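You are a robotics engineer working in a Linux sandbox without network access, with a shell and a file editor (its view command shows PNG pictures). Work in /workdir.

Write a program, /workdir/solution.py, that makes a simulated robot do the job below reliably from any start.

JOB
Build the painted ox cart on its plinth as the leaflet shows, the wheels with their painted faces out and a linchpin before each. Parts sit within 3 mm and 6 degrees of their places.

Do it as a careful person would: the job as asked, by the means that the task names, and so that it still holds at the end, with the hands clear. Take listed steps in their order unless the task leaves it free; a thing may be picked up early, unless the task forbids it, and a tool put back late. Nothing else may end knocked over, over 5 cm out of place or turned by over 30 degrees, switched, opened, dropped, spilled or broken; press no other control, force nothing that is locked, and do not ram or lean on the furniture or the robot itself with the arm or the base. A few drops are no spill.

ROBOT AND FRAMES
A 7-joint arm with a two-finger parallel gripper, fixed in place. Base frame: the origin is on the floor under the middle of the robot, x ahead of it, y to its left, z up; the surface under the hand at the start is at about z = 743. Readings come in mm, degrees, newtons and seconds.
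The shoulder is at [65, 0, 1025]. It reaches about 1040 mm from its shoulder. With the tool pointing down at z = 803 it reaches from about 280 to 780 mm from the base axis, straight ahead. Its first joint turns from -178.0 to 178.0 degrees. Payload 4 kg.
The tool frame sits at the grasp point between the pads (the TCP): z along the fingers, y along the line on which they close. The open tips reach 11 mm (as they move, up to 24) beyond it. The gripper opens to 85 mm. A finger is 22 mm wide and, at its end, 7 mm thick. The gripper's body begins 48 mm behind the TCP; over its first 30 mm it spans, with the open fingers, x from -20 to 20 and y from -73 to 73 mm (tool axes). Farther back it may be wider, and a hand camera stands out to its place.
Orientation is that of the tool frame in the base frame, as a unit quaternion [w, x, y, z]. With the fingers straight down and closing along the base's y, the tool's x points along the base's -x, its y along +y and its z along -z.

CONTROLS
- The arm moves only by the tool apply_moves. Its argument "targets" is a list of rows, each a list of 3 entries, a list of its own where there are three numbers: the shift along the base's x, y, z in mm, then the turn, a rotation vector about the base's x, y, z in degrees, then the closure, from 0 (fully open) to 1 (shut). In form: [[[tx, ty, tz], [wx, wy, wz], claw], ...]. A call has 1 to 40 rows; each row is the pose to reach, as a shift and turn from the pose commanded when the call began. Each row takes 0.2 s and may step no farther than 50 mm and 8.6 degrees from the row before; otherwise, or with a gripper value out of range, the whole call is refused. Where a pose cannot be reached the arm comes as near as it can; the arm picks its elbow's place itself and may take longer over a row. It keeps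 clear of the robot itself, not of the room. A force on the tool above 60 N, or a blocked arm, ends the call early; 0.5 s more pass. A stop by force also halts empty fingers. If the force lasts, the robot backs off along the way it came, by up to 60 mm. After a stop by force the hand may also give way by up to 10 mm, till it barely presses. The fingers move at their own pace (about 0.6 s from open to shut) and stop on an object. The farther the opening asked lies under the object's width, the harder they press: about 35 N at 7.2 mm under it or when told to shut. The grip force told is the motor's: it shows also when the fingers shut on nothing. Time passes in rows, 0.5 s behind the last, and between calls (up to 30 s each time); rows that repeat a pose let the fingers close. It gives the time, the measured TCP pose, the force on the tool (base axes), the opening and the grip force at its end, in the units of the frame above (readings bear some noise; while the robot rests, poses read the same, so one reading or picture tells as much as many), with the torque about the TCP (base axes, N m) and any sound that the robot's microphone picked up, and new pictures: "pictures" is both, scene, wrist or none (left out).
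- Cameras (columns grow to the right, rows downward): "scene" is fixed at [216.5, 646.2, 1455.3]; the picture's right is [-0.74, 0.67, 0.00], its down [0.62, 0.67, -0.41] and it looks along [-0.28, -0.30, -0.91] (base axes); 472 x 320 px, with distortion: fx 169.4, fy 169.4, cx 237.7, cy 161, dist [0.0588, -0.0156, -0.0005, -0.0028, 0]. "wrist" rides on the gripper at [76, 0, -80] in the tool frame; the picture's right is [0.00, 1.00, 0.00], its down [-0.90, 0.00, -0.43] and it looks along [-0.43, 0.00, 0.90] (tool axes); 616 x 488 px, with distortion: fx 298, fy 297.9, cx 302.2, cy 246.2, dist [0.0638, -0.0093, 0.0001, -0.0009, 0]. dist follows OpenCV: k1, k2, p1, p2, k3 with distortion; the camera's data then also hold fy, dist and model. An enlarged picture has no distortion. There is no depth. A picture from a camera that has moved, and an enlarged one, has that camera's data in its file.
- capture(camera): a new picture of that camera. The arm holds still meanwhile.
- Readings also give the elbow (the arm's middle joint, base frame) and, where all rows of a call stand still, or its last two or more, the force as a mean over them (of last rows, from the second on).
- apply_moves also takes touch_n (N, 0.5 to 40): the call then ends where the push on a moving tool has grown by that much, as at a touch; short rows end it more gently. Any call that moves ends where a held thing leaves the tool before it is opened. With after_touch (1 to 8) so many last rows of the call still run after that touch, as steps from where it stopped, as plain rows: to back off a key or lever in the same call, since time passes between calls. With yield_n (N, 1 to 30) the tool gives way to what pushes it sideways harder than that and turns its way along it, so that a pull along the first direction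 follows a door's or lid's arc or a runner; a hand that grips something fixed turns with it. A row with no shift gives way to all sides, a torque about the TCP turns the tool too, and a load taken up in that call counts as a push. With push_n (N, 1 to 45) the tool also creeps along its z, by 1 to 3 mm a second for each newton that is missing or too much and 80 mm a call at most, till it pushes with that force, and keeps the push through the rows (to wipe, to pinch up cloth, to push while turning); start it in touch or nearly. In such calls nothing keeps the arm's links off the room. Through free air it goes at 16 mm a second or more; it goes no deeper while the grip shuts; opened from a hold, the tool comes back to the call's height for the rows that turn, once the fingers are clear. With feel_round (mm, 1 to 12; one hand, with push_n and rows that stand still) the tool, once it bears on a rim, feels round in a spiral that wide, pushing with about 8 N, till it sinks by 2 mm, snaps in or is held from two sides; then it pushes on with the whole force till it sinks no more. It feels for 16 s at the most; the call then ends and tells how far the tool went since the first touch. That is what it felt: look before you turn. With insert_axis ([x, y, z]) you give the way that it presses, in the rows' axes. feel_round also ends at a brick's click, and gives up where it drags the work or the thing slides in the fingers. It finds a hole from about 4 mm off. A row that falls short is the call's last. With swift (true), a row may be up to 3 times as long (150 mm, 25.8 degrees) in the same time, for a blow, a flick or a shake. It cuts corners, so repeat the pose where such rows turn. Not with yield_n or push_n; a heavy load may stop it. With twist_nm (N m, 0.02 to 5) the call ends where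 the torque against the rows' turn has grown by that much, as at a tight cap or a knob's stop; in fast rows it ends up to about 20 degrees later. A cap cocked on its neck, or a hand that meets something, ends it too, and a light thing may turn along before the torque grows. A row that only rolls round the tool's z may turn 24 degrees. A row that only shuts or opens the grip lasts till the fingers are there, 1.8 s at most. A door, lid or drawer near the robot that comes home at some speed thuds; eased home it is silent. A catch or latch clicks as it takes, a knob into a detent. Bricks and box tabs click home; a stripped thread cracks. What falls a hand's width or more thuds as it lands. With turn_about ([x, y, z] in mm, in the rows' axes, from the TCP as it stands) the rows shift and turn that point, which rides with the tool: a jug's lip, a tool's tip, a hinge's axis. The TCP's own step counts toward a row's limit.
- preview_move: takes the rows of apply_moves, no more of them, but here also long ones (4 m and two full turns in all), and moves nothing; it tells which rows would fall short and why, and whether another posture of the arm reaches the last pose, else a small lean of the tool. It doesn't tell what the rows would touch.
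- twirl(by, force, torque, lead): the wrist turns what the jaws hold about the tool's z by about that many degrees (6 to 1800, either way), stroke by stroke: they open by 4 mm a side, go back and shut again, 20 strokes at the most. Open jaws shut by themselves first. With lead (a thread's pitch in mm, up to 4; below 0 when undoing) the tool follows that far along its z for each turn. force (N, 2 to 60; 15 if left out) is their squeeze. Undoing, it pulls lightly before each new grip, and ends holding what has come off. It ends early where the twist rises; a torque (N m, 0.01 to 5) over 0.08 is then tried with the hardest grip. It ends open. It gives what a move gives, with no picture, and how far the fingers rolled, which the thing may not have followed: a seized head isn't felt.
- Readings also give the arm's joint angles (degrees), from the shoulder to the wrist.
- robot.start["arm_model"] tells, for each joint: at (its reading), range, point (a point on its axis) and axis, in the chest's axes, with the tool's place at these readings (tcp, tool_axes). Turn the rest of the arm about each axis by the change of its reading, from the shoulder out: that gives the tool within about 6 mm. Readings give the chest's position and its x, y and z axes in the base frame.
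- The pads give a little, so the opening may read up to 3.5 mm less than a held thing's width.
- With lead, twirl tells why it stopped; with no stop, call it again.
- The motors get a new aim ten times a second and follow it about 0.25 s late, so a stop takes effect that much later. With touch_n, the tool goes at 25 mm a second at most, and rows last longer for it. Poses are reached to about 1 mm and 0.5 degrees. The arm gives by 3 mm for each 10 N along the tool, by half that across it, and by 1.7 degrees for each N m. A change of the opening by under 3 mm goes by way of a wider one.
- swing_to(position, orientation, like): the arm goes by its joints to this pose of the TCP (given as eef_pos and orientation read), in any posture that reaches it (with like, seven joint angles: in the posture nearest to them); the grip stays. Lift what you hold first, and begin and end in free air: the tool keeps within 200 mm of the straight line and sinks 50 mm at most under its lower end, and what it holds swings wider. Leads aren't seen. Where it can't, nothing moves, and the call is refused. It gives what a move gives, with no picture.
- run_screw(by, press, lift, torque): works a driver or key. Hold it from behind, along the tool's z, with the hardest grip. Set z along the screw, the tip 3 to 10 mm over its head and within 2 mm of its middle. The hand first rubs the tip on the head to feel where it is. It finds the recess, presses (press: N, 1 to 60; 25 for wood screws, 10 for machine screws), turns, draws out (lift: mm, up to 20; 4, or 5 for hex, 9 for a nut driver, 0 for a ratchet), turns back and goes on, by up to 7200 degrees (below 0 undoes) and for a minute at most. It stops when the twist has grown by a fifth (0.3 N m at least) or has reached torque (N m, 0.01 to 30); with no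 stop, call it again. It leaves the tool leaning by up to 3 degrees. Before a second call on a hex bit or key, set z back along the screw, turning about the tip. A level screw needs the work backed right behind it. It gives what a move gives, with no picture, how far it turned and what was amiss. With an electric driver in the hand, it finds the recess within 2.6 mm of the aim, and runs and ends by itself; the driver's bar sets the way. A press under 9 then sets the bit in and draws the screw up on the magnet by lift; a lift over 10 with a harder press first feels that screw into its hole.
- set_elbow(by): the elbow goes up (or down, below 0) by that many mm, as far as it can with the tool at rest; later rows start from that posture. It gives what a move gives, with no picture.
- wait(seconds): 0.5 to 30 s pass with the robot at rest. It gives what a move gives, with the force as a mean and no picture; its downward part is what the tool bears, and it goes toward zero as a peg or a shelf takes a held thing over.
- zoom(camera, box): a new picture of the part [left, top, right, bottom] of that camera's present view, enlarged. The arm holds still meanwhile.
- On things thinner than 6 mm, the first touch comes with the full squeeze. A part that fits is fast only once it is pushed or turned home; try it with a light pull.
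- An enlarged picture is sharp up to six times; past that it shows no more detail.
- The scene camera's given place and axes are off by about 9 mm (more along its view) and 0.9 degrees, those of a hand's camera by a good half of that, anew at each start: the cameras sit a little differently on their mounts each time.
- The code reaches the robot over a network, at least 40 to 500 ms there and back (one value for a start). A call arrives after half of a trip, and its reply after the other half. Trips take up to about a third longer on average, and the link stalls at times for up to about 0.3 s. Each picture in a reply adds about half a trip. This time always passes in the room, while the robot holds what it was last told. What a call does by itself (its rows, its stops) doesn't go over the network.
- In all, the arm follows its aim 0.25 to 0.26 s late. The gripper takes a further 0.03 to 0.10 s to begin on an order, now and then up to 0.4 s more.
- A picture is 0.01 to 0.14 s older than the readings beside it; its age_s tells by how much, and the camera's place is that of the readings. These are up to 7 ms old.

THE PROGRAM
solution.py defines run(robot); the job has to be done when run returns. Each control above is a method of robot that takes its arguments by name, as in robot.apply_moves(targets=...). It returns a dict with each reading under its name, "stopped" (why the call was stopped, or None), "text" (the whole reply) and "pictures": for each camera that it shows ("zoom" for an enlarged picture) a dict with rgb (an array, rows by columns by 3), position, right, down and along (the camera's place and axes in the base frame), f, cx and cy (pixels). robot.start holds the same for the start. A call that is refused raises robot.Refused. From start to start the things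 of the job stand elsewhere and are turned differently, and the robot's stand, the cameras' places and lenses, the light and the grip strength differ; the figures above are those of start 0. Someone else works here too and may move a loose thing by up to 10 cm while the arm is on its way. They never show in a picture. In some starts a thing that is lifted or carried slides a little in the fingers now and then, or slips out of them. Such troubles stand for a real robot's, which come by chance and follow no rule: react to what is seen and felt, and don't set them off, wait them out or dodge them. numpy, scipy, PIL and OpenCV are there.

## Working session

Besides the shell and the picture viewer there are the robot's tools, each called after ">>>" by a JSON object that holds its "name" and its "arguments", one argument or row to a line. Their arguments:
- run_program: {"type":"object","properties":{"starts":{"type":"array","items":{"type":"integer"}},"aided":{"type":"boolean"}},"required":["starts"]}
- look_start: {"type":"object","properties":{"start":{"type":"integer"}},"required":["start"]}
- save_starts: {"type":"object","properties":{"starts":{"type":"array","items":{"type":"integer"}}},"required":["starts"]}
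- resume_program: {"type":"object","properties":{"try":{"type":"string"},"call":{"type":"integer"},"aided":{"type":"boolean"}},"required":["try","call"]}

Start 0 reads:
time: 0.0
eef_pos: [39.4, 374.3, 1071.5]
orientation: [0.0, 0.0, 1.0, 0.0]
ft_force: [0.0, -0.4, -0.2]
ft_torque: [0.01, -0.03, -0.02]
gripper_width: 85.2
grasp_force: 0.1
joint angles: [92.5, 9.0, -0.5, 91.9, 0.1, 79.1, 87.0]
elbow: [61.0, 64.2, 1440.4]
chest position: [-0.1, 0.0, 1024.7]
chest axes: [[1.0, 0.0002, 0.0], [-0.0002, 1.0, 0.0], [0.0, 0.0, 1.0]]
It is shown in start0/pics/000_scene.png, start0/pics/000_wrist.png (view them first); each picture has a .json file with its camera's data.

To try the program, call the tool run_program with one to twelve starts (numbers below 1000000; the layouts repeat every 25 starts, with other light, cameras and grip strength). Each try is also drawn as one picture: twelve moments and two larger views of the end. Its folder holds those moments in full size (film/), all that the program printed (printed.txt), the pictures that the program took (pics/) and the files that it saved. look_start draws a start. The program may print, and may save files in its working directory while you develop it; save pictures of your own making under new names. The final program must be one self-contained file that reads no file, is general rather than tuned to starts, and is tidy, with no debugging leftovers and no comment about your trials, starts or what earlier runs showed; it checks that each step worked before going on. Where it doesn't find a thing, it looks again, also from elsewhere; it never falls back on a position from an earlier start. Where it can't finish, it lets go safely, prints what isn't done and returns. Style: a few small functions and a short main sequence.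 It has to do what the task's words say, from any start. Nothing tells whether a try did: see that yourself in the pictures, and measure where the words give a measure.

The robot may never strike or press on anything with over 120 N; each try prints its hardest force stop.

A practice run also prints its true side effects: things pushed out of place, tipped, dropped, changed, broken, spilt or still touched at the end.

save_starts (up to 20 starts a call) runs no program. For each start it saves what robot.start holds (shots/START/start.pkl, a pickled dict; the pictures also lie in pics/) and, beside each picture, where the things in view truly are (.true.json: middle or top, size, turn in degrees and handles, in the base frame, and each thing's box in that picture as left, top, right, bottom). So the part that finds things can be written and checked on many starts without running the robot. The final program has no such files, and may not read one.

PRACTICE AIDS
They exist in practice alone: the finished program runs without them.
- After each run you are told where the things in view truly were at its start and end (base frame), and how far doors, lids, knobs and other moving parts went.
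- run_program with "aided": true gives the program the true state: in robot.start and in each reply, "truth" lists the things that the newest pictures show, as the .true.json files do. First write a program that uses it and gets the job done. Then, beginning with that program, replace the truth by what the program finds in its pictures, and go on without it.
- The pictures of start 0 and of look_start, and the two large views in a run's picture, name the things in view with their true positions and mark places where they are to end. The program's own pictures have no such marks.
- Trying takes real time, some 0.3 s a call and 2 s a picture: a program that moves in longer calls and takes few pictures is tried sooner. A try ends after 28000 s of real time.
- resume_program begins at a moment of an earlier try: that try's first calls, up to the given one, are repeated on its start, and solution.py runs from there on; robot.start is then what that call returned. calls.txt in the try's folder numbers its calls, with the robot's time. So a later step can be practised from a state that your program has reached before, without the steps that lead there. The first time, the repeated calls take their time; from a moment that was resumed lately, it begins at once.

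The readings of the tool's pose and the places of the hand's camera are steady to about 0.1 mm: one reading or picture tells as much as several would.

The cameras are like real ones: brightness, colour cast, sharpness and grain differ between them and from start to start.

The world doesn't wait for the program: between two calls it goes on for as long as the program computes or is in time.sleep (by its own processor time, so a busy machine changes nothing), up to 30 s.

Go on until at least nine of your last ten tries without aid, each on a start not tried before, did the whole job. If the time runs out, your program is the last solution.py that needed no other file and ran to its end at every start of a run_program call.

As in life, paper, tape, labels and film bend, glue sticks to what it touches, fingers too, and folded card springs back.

```bash
cd /workdir; ls -laR . | head -50; cat start0/pics/*.json; nproc; python3 -V
```

```text
.:
total 16
drwxr-xr-x  4 agent agent 4096 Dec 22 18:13 .
drwxr-xr-x 22 root  root  4096 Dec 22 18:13 ..
drwxr-xr-x  2 agent agent 4096 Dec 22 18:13 pics
drwxr-xr-x  3 agent agent 4096 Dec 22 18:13 start0

./pics:
total 8
drwxr-xr-x 2 agent agent 4096 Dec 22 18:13 .
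drwxr-xr-x 4 agent agent 4096 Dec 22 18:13 ..

./start0:
total 12
drwxr-xr-x 3 agent agent 4096 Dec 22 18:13 .
drwxr-xr-x 4 agent agent 4096 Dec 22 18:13 ..
drwxr-xr-x 2 agent agent 4096 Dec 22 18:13 pics

./start0/pics:
total 692
drwxr-xr-x 2 agent agent   4096 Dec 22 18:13 .
drwxr-xr-x 3 agent agent   4096 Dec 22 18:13 ..
-rw-r--r-- 1 agent agent    276 Jan  1  1970 000_scene.json
-rw-r--r-- 1 agent agent 256860 Jan  1  1970 000_scene.png
-rw-r--r-- 1 agent agent    271 Jan  1  1970 000_wrist.json
-rw-r--r-- 1 agent agent 433515 Jan  1  1970 000_wrist.png
{"position": [216.5, 646.2, 1455.3], "right": [-0.7385, 0.6742, 0.0], "down": [0.6152, 0.6739, -0.4091], "along": [-0.2758, -0.3021, -0.9125], "f": 169.4, "cx": 237.7, "cy": 161.0, "fy": 169.4, "dist": [0.0588, -0.0156, -0.0005, -0.0028, 0], "model": "radial", "age_s": 0.112}{"position": [-37.9, 373.9, 1152.8], "right": [0.0012, 1.0, -0.0003], "down": [0.9023, -0.001, 0.431], "along": [0.431, -0.0007, -0.9023], "f": 298.0, "cx": 302.2, "cy": 246.2, "fy": 297.9, "dist": [0.0638, -0.0093, 0.0001, -0.0009, 0], "model": "radial", "age_s": 0.084}2
Python 3.13.15
```

View /workdir/start0/pics/000_scene.png

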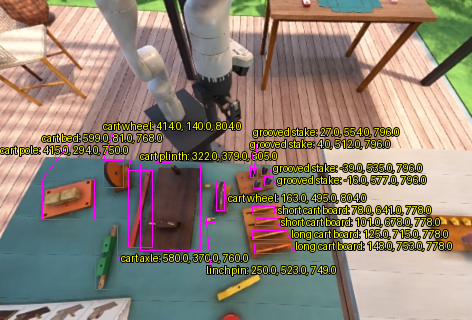

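View /workdir/start0/pics/000_wrist.png

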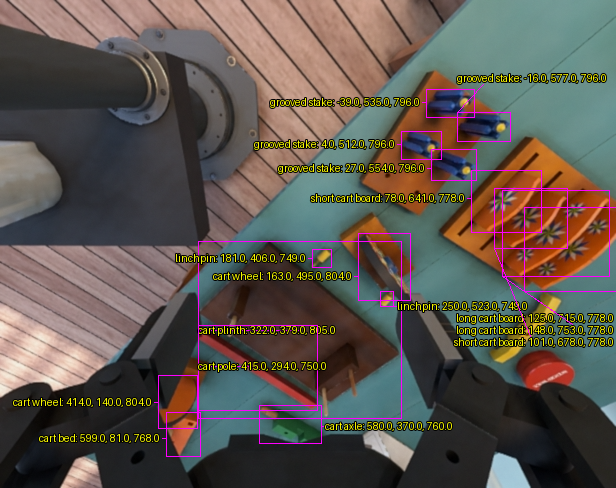

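>>> {"name": "save_starts", "arguments": {
  "starts": [0,1,2,3,4,5,6,7,8,9,10,11,12,13,14,15,16,17,18,19]
}}

```text
shots/0: start.pkl, pics/000_scene.true.json, pics/000_wrist.true.json
shots/1: start.pkl, pics/000_scene.true.json, pics/000_wrist.true.json
shots/2: start.pkl, pics/000_scene.true.json, pics/000_wrist.true.json
shots/3: start.pkl, pics/000_scene.true.json, pics/000_wrist.true.json
shots/4: start.pkl, pics/000_scene.true.json, pics/000_wrist.true.json
shots/5: start.pkl, pics/000_scene.true.json, pics/000_wrist.true.json
shots/6: start.pkl, pics/000_scene.true.json, pics/000_wrist.true.json
shots/7: start.pkl, pics/000_scene.true.json, pics/000_wrist.true.json
shots/8: start.pkl, pics/000_scene.true.json, pics/000_wrist.true.json
shots/9: start.pkl, pics/000_scene.true.json, pics/000_wrist.true.json
shots/10: start.pkl, pics/000_scene.true.json, pics/000_wrist.true.json
shots/11: start.pkl, pics/000_scene.true.json, pics/000_wrist.true.json
shots/12: start.pkl, pics/000_scene.true.json, pics/000_wrist.true.json
shots/13: start.pkl, pics/000_scene.true.json, pics/000_wrist.true.json
shots/14: start.pkl, pics/000_scene.true.json, pics/000_wrist.true.json
shots/15: start.pkl, pics/000_scene.true.json, pics/000_wrist.true.json
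shots/16: start.pkl, pics/000_scene.true.json, pics/000_wrist.true.json
shots/17: start.pkl, pics/000_scene.true.json, pics/000_wrist.true.json
shots/18: start.pkl, pics/000_scene.true.json, pics/000_wrist.true.json
shots/19: start.pkl, pics/000_scene.true.json, pics/000_wrist.true.json
```

>>> {"name": "look_start", "arguments": {
  "start": 1
}}

```text
time: 0.0
eef_pos: [416.5, 195.1, 1044.4]
orientation: [0.0, 0.0, 1.0, 0.0]
ft_force: [0.6, 0.7, 0.0]
ft_torque: [-0.01, 0.0, -0.01]
gripper_width: 84.9
grasp_force: 0.1
joint angles: [1.3, 17.7, -36.8, 89.6, 10.8, 76.4, 140.7]
elbow: [184.3, -4.0, 1426.5]
chest position: [-0.0, -0.1, 1024.8]
chest axes: [[1.0, 0.0002, 0.0], [-0.0002, 1.0, 0.0], [0.0, 0.0, 1.0]]
pictures: runs/002_start1/pics/000_scene.png, runs/002_start1/pics/000_wrist.png
```

```bash
cd /workdir; cat shots/0/pics/000_scene.true.json; echo; cat shots/0/pics/000_wrist.true.json | head -30; python3 -c "
import pickle
d=pickle.load(open('shots/0/start.pkl','rb'))
for k,v in d.items():
    if k!='pictures': print(k, repr(v))
print({k:(v if k!='rgb' else v.shape) for k,v in d['pictures']['wrist'].items()})
"; ls -R shots/0 runs
```

```text
{"time_s": 0.0, "things": [{"name": "cart plinth", "centre": [322.0, 379.0, 805.0], "size": [176.0, 315.0, 123.0], "yaw": -44.0, "tilt": 0, "foot_top_z": [743.0, 866.0], "box": [140, 163, 200, 250]}, {"name": "cart axle", "centre": [580.0, 370.0, 760.0], "size": [192.0, 20.0, 34.0], "yaw": -129.0, "tilt": 0, "foot_top_z": [743.0, 777.0], "box": [95, 225, 117, 289]}, {"name": "cart pole", "centre": [415.0, 294.0, 750.0], "size": [16.0, 295.0, 14.0], "yaw": -42.0, "tilt": 0, "foot_top_z": [743.0, 757.0], "box": [128, 170, 152, 247]}, {"name": "cart bed", "centre": [599.0, 81.0, 768.0], "size": [112.0, 160.0, 50.0], "yaw":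 64.0, "tilt": 0, "foot_top_z": [743.0, 793.0], "box": [42, 179, 94, 219]}, {"name": "cart wheel", "centre": [163.0, 495.0, 804.0], "size": [110.0, 110.0, 18.0], "yaw": 130.0, "tilt": 90, "foot_top_z": [749.0, 859.0], "box": [216, 181, 224, 210]}, {"name": "cart wheel", "centre": [414.0, 140.0, 804.0], "size": [110.0, 110.0, 18.0], "yaw": 156.0, "tilt": 90, "foot_top_z": [749.0, 859.0], "box": [103, 160, 123, 187]}, {"name": "linchpin", "centre": [181.0, 406.0, 749.0], "size": [12.0, 12.0, 38.0], "yaw": -133.0, "tilt": 90, "foot_top_z": [743.0, 755.0]}, {"name": "linchpin", "centre": [250.0, 523.0, 749.0], "size": [12.0, 12.0, 38.0], "yaw": 61.0, "tilt": 90, "foot_top_z": [743.0, 755.0], "box": [206, 217, 215, 222]}, {"name": "grooved stake", "centre": [-39.0, 535.0, 796.0], "size": [18.0, 18.0, 84.0], "yaw": -29.0, "tilt": 0, "foot_top_z": [754.0, 838.0], "box": [261, 165, 269, 175]}, {"name": "grooved stake", "centre": [-16.0, 577.0, 796.0], "size": [18.0, 18.0, 84.0], "yaw": -29.0, "tilt": 0, "foot_top_z": [754.0, 838.0], "box": [264, 176, 273, 185]}, {"name": "grooved stake", "centre": [4.0, 512.0, 796.0], "size": [18.0, 18.0, 84.0], "yaw": -29.0, "tilt": 0, "foot_top_z": [754.0, 838.0], "box": [250, 168, 257, 177]}, {"name": "grooved stake", "centre": [27.0, 554.0, 796.0], "size": [18.0, 18.0, 84.0], "yaw": -29.0, "tilt": 0, "foot_top_z": [754.0, 838.0], "box": [253, 179, 261, 188]}, {"name": "long cart board", "centre": [125.0, 715.0, 778.0], "size": [128.0, 5.0, 61.0], "yaw": -32.0, "tilt": 0, "foot_top_z": [748.0, 809.0], "box": [252, 230, 287, 239]}, {"name": "short cart board", "centre": [78.0, 641.0, 778.0], "size": [80.0, 5.0, 61.0], "yaw": -32.0, "tilt": 0, "foot_top_z": [748.0, 809.0], "box": [252, 206, 274, 213]}, {"name": "long cart board", "centre": [148.0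, 753.0, 778.0], "size": [128.0, 5.0, 61.0], "yaw": -32.0, "tilt": 0, "foot_top_z": [748.0, 809.0], "box": [254, 243, 291, 253]}, {"name": "short cart board", "centre": [101.0, 678.0, 778.0], "size": [80.0, 5.0, 61.0], "yaw": -32.0, "tilt": 0, "foot_top_z": [748.0, 809.0], "box": [255, 218, 277, 225]}]}
{"time_s": 0.0, "things": [{"name": "cart plinth", "centre": [322.0, 379.0, 805.0], "size": [176.0, 315.0, 123.0], "yaw": -44.0, "tilt": 0, "foot_top_z": [743.0, 866.0], "box": [198, 241, 401, 418]}, {"name": "cart axle", "centre": [580.0, 370.0, 760.0], "size": [192.0, 20.0, 34.0], "yaw": -129.0, "tilt": 0, "foot_top_z": [743.0, 777.0], "box": [259, 405, 321, 443]}, {"name": "cart pole", "centre": [415.0, 294.0, 750.0], "size": [16.0, 295.0, 14.0], "yaw": -42.0, "tilt": 0, "foot_top_z": [743.0, 757.0], "box": [198, 325, 317, 410]}, {"name": "cart bed", "centre": [599.0, 81.0, 768.0], "size": [112.0, 160.0, 50.0], "yaw": 64.0, "tilt": 0, "foot_top_z": [743.0, 793.0], "box": [166, 412, 200, 456]}, {"name": "cart wheel", "centre": [163.0, 495.0, 804.0], "size": [110.0, 110.0, 18.0], "yaw": 130.0, "tilt": 90, "foot_top_z": [749.0, 859.0], "box": [358, 233, 410, 300]}, {"name": "cart wheel", "centre": [414.0, 140.0, 804.0], "size": [110.0, 110.0, 18.0], "yaw": 156.0, "tilt": 90, "foot_top_z": [749.0, 859.0], "box": [158, 375, 197, 428]}, {"name": "linchpin", "centre": [181.0, 406.0, 749.0], "size": [12.0, 12.0, 38.0], "yaw": -133.0, "tilt": 90, "foot_top_z": [743.0, 755.0], "box": [312, 249, 331, 267]}, {"name": "linchpin", "centre": [250.0, 523.0, 749.0], "size": [12.0, 12.0, 38.0], "yaw": 61.0, "tilt": 90, "foot_top_z": [743.0, 755.0], "box": [380, 291, 393, 306]}, {"name": "grooved stake", "centre": [-39.0, 535.0, 796.0], "size": [18.0, 18.0, 84.0], "yaw": -29.0, "tilt": 0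, "foot_top_z": [754.0, 838.0], "box": [426, 89, 474, 117]}, {"name": "grooved stake", "centre": [-16.0, 577.0, 796.0], "size": [18.0, 18.0, 84.0], "yaw": -29.0, "tilt": 0, "foot_top_z": [754.0, 838.0], "box": [457, 112, 510, 141]}, {"name": "grooved stake", "centre": [4.0, 512.0, 796.0], "size": [18.0, 18.0, 84.0], "yaw": -29.0, "tilt": 0, "foot_top_z": [754.0, 838.0], "box": [401, 131, 441, 159]}, {"name": "grooved stake", "centre": [27.0, 554.0, 796.0], "size": [18.0, 18.0, 84.0], "yaw": -29.0, "tilt": 0, "foot_top_z": [754.0, 838.0], "box": [431, 149, 476, 180]}, {"name": "long cart board", "centre": [125.0, 715.0, 778.0], "size": [128.0, 5.0, 61.0], "yaw": -32.0, "tilt": 0, "foot_top_z": [748.0, 809.0], "box": [502, 190, 609, 276]}, {"name": "short cart board", "centre": [78.0, 641.0, 778.0], "size": [80.0, 5.0, 61.0], "yaw": -32.0, "tilt": 0, "foot_top_z": [748.0, 809.0], "box": [471, 170, 541, 232]}, {"name": "long cart board", "centre": [148.0, 753.0, 778.0], "size": [128.0, 5.0, 61.0], "yaw": -32.0, "tilt": 0, "foot_top_z": [748.0, 809.0], "box": [524, 207, 621, 291]}, {"name": "short cart board", "centre": [101.0, 678.0, 778.0], "size": [80.0, 5.0, 61.0], "yaw": -32.0, "tilt": 0, "foot_top_z": [748.0, 809.0], "box": [494, 188, 567, 248]}]}stopped None
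text 'time: 0.0\neef_pos: [39.4, 374.3, 1071.5]\norientation: [0.0, 0.0, 1.0, 0.0]\nft_force: [0.0, -0.4, -0.2]\nft_torque: [0.01, -0.03, -0.02]\ngripper_width: 85.2\ngrasp_force: 0.1\njoint angles: [92.5, 9.0, -0.5, 91.9, 0.1, 79.1, 87.0]\nelbow: [61.0, 64.2, 1440.4]\nchest position: [-0.1, 0.0, 1024.7]\nchest axes: [[1.0, 0.0002, 0.0], [-0.0002, 1.0, 0.0], [0.0, 0.0, 1.0]]'
time 0.0
eef_pos [39.4, 374.3, 1071.5]
orientation [0.0, 0.0, 1.0, 0.0]
ft_force [0.0, -0.4, -0.2]
ft_torque [0.01, -0.03, -0.02]
gripper_width 85.2
grasp_force 0.1
joint angles [92.5, 9.0, -0.5, 91.9, 0.1, 79.1, 87.0]
elbow [61.0, 64.2, 1440.4]
chest position [-0.1, 0.0, 1024.7]
chest axes [[1.0, 0.0002, 0.0], [-0.0002, 1.0, 0.0], [0.0, 0.0, 1.0]]
arm_model {'at': [92.51, 9.02, -0.5, 91.86, 0.08, 79.08, 86.99], 'range': [[-175.0, 175.0], [-126.0, 126.0], [-175.0, 175.0], [2.0, 145.0], [-175.0, 175.0], [-117.0, 117.0], [-175.0, 175.0]], 'point': [[60.0, 0.0, -128.4], [65.4, 0.2, 0.0], [70.3, 33.5, 207.8], [62.5, 66.1, 415.6], [45.3, 270.2, 376.2], [39.7, 374.0, 356.2], [39.5, 374.2, 188.8]], 'axis': [[0.0, 0.0, 1.0], [-0.999, -0.0438, 0.0], [0.0069, -0.1567, -0.9876], [-0.9986, -0.0525, 0.0014], [0.0518, -0.9807, 0.1888], [-0.9986, -0.0527, 0.0], [0.0001, -0.0007, 1.0]], 'slides': [False, False, False, False, False, False, False], 'tcp': [39.5, 374.3, 46.7], 'tool_axes': [[-1.0, -0.0002, 0.0001], [-0.0002, 1.0, 0.0007], [-0.0001, 0.0007, -1.0]]}
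{'position': array([ -37.9,  373.9, 1152.8]), 'right': array([ 1.2e-03,  1.0e+00, -3.0e-04]), 'down': array([ 0.9023, -0.001 ,  0.431 ]), 'along': array([ 4.310e-01, -7.000e-04, -9.023e-01]), 'f': 298.0, 'cx': 302.2, 'cy': 246.2, 'fy': 297.9, 'dist': array([ 0.0638, -0.0093,  0.0001, -0.0009,  0.    ]), 'model': 'radial', 'age_s': 0.084, 'rgb': (488, 616, 3)}
runs:
002_start1

runs/002_start1:
pics

runs/002_start1/pics:
000_scene.json
000_scene.png
000_wrist.json
000_wrist.png

shots/0:
pics
start.pkl

shots/0/pics:
000_scene.json
000_scene.png
000_scene.true.json
000_wrist.json
000_wrist.png
000_wrist.true.json
```

View /workdir/runs/002_start1/pics/000_scene.png

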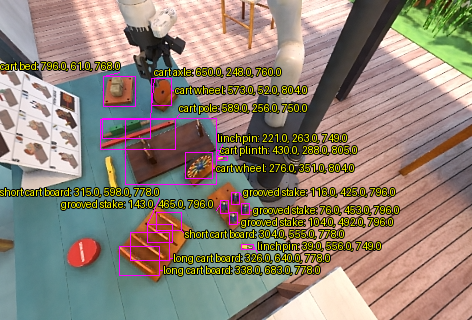

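View /workdir/runs/002_start1/pics/000_wrist.png

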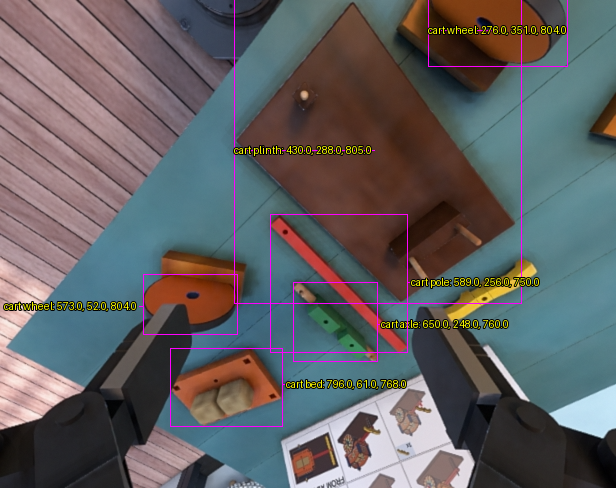

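```bash
cd /workdir; mkdir -p tmp; cat > montage.py <<'E'
import pickle,numpy as np,cv2,sys
from PIL import Image
for cam,name,n in (('scene','sc',12),):
    ims=[pickle.load(open(f'shots/{i}/start.pkl','rb'))['pictures'][cam]['rgb'] for i in range(20)]
    print([im.shape for im in ims])
    H=max(i.shape[0] for i in ims);W=max(i.shape[1] for i in ims)
    ims=[np.pad(i,((0,H-i.shape[0]),(0,W-i.shape[1]),(0,0))) for i in ims]
    Image.fromarray(np.vstack([np.hstack(ims[r*4:r*4+4]) for r in range(5)])).save('tmp/sc.png')
ims=[pickle.load(open(f'shots/{i}/start.pkl','rb'))['pictures']['wrist']['rgb'] for i in range(20)]
print([im.shape for im in ims])
Image.fromarray(np.vstack([np.hstack(ims[r*3:r*3+3]) for r in range(3)])).save('tmp/wr.png')
for i in range(20):
    d=pickle.load(open(f'shots/{i}/start.pkl','rb'))
    print(i,d['eef_pos'],d['orientation'],d['chest position'],d['joint angles'],d['pictures']['scene']['position'],d['pictures']['scene']['f'],d['pictures']['wrist']['f'],d['pictures']['wrist']['position']-np.array(d['eef_pos']))
E
python3 montage.py
```

```text
[(320, 472, 3), (320, 472, 3), (320, 472, 3), (320, 472, 3), (320, 472, 3), (320, 472, 3), (320, 472, 3), (320, 472, 3), (320, 472, 3), (320, 472, 3), (320, 472, 3), (320, 472, 3), (320, 472, 3), (320, 472, 3), (320, 472, 3), (320, 472, 3), (320, 472, 3), (320, 472, 3), (320, 472, 3), (320, 472, 3)]
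[(488, 616, 3), (488, 616, 3), (488, 616, 3), (488, 616, 3), (488, 616, 3), (488, 616, 3), (488, 616, 3), (488, 616, 3), (488, 616, 3), (488, 616, 3), (488, 616, 3), (488, 616, 3), (488, 616, 3), (488, 616, 3), (488, 616, 3), (488, 616, 3), (488, 616, 3), (488, 616, 3), (488, 616, 3), (488, 616, 3)]
0 [39.4, 374.3, 1071.5] [0.0, 0.0, 1.0, 0.0] [-0.1, 0.0, 1024.7] [92.5, 9.0, -0.5, 91.9, 0.1, 79.1, 87.0] [ 216.5  646.2 1455.3] 169.4 298.0 [-77.3  -0.4  81.3]
1 [416.5, 195.1, 1044.4] [0.0, 0.0, 1.0, 0.0] [-0.0, -0.1, 1024.8] [1.3, 17.7, -36.8, 89.6, 10.8, 76.4, 140.7] [  51.9  644.2 1455.7] 207.8 298.0 [-77.1  -0.7  82.2]
2 [449.8, 305.4, 1044.8] [0.0, 0.001, 1.0, 0.001] [-0.0, -0.0, 1024.8] [32.5, 26.4, -9.0, 72.7, 4.0, 81.1, 138.8] [ 227.7 -643.8 1458.9] 186.1 298.0 [-77.1   0.6  82.1]
3 [315.3, 335.0, 1030.5] [0.0, 0.0, 1.0, 0.0] [0.1, 0.0, 1024.9] [51.1, 16.5, -1.9, 89.8, 0.6, 73.7, 127.0] [ 224.7  646.9 1295.5] 165.0 298.0 [-76.3  -0.3  82.1]
4 [-51.0, 372.9, 1088.5] [0.0, 0.0, 1.0, 0.001] [0.0, -0.3, 1024.6] [77.8, 13.7, -37.0, 85.9, 8.3, 83.1, 65.1] [ 398.6  645.3 1295.2] 156.9 298.0 [-77.4  -0.9  82.3]
5 [293.1, 315.0, 1075.3] [0.0, 0.0, 1.0, 0.0] [-0.1, -0.0, 1024.7] [53.6, 11.2, 0.4, 88.4, -0.1, 80.4, 126.8] [ 401.4  645.7 1295. ] 156.9 298.0 [-76.9  -0.8  82.3]
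6 [514.3, -133.5, 1053.2] [0.001, 0.0, 1.0, 0.0] [0.1, -0.0, 1025.0] [10.4, 25.9, 43.3, 77.6, -17.5, 83.2, -148.0] [ 220.6  491.7 1457.3] 237.4 298.0 [-78.    0.6  82.2]
7 [543.2, -6.5, 989.4] [0.0, 0.0, 1.0, 0.0] [0.0, -0.0, 1024.8] [-31.3, 36.0, -53.2, 81.6, 28.9, 76.7, 156.8] [  51.5  642.8 1456.6] 223.6 298.0 [-76.8   1.2  82.1]
8 [435.3, 148.3, 1059.5] [0.0, 0.0, 1.0, 0.0] [-0.2, -0.2, 1024.7] [-20.7, 23.5, -61.8, 87.4, 20.8, 81.6, 137.8] [  62.   501.4 1292.6] 170.4 298.0 [-77.3   0.8  82.5]
9 [344.7, 339.0, 988.1] [0.0, 0.0, 1.0, 0.0] [0.1, -0.0, 1024.9] [44.9, 21.5, -6.9, 91.0, 2.7, 67.7, 127.6] [ 221.6 -489.8 1299.6] 206.1 298.0 [-77.7   0.5  82.3]
10 [498.2, 121.1, 1033.8] [0.0, 0.0, 1.0, 0.0] [-0.3, 0.1, 1024.8] [-21.7, 34.0, -64.4, 81.6, 30.5, 83.3, 137.7] [  57.4  645.  1298. ] 188.3 298.0 [-77.8   0.4  82.1]
11 [335.9, 314.0, 1060.3] [0.0, 0.0, 1.0, 0.0] [-0.0, 0.1, 1024.7] [47.8, 15.1, -0.9, 86.1, 0.2, 78.7, 131.3] [ 222.   643.9 1295.9] 156.9 298.0 [-76.   -0.3  82.2]
12 [-19.3, 375.9, 1079.0] [0.0, 0.0, 1.0, 0.0] [-0.1, 0.0, 1024.7] [90.7, 10.7, -13.6, 88.7, 2.5, 80.8, 75.6] [ 217.3  644.7 1455.7] 159.9 298.0 [-76.1  -0.1  82. ]
13 [182.6, 422.0, 1026.7] [0.0, 0.0, 1.0, 0.0] [0.1, -0.0, 1024.6] [73.8, 19.0, 0.2, 87.0, -0.1, 74.0, 106.5] [ 399.   646.5 1454.8] 197.7 298.0 [-76.3  -0.6  82.1]
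14 [316.8, 333.3, 1019.1] [0.0, 0.0, 1.0, 0.0] [-0.0, 0.1, 1024.8] [50.8, 17.0, -1.8, 91.4, 0.6, 71.6, 127.3] [ 225.6  647.6 1295.8] 179.7 298.0 [-77.5   0.1  81.9]
15 [445.6, 310.8, 1059.2] [0.0, 0.0, 1.0, 0.0] [0.1, -0.1, 1024.9] [36.0, 25.9, -4.6, 70.5, 2.1, 83.6, 139.6] [  51.   642.2 1456.9] 238.8 298.0 [-77.1  -0.6  82.2]
16 [431.6, 158.4, 1025.8] [0.0, 0.0, 1.0, 0.0] [-0.2, -0.2, 1024.7] [-4.9, 18.3, -37.5, 92.5, 11.5, 73.1, 145.4] [ 400.  -497.  1454.6] 156.9 298.0 [-77.6  -0.5  82.1]
17 [229.8, 398.5, 1037.2] [0.0, 0.0, 1.0, 0.0] [0.1, -0.0, 1024.7] [66.5, 17.8, -0.4, 86.7, 0.1, 75.5, 113.2] [ 401.9  645.1 1455.4] 184.7 298.0 [-76.1   0.3  82.1]
18 [440.8, 183.3, 988.8] [0.0, 0.0, 1.0, 0.0] [0.2, 0.1, 1024.7] [-1.8, 23.3, -38.8, 93.8, 15.4, 68.3, 139.5] [ 224.   646.6 1295.3] 156.9 298.0 [-76.3   0.6  82.3]
19 [-16.1, 459.5, 1018.2] [0.0, 0.0, 1.0, 0.0] [-0.1, -0.1, 1024.8] [93.7, 23.2, -8.3, 82.7, 3.4, 74.3, 77.8] [ 395.1  645.4 1456.1] 158.9 298.0 [-77.6   0.5  82. ]
```

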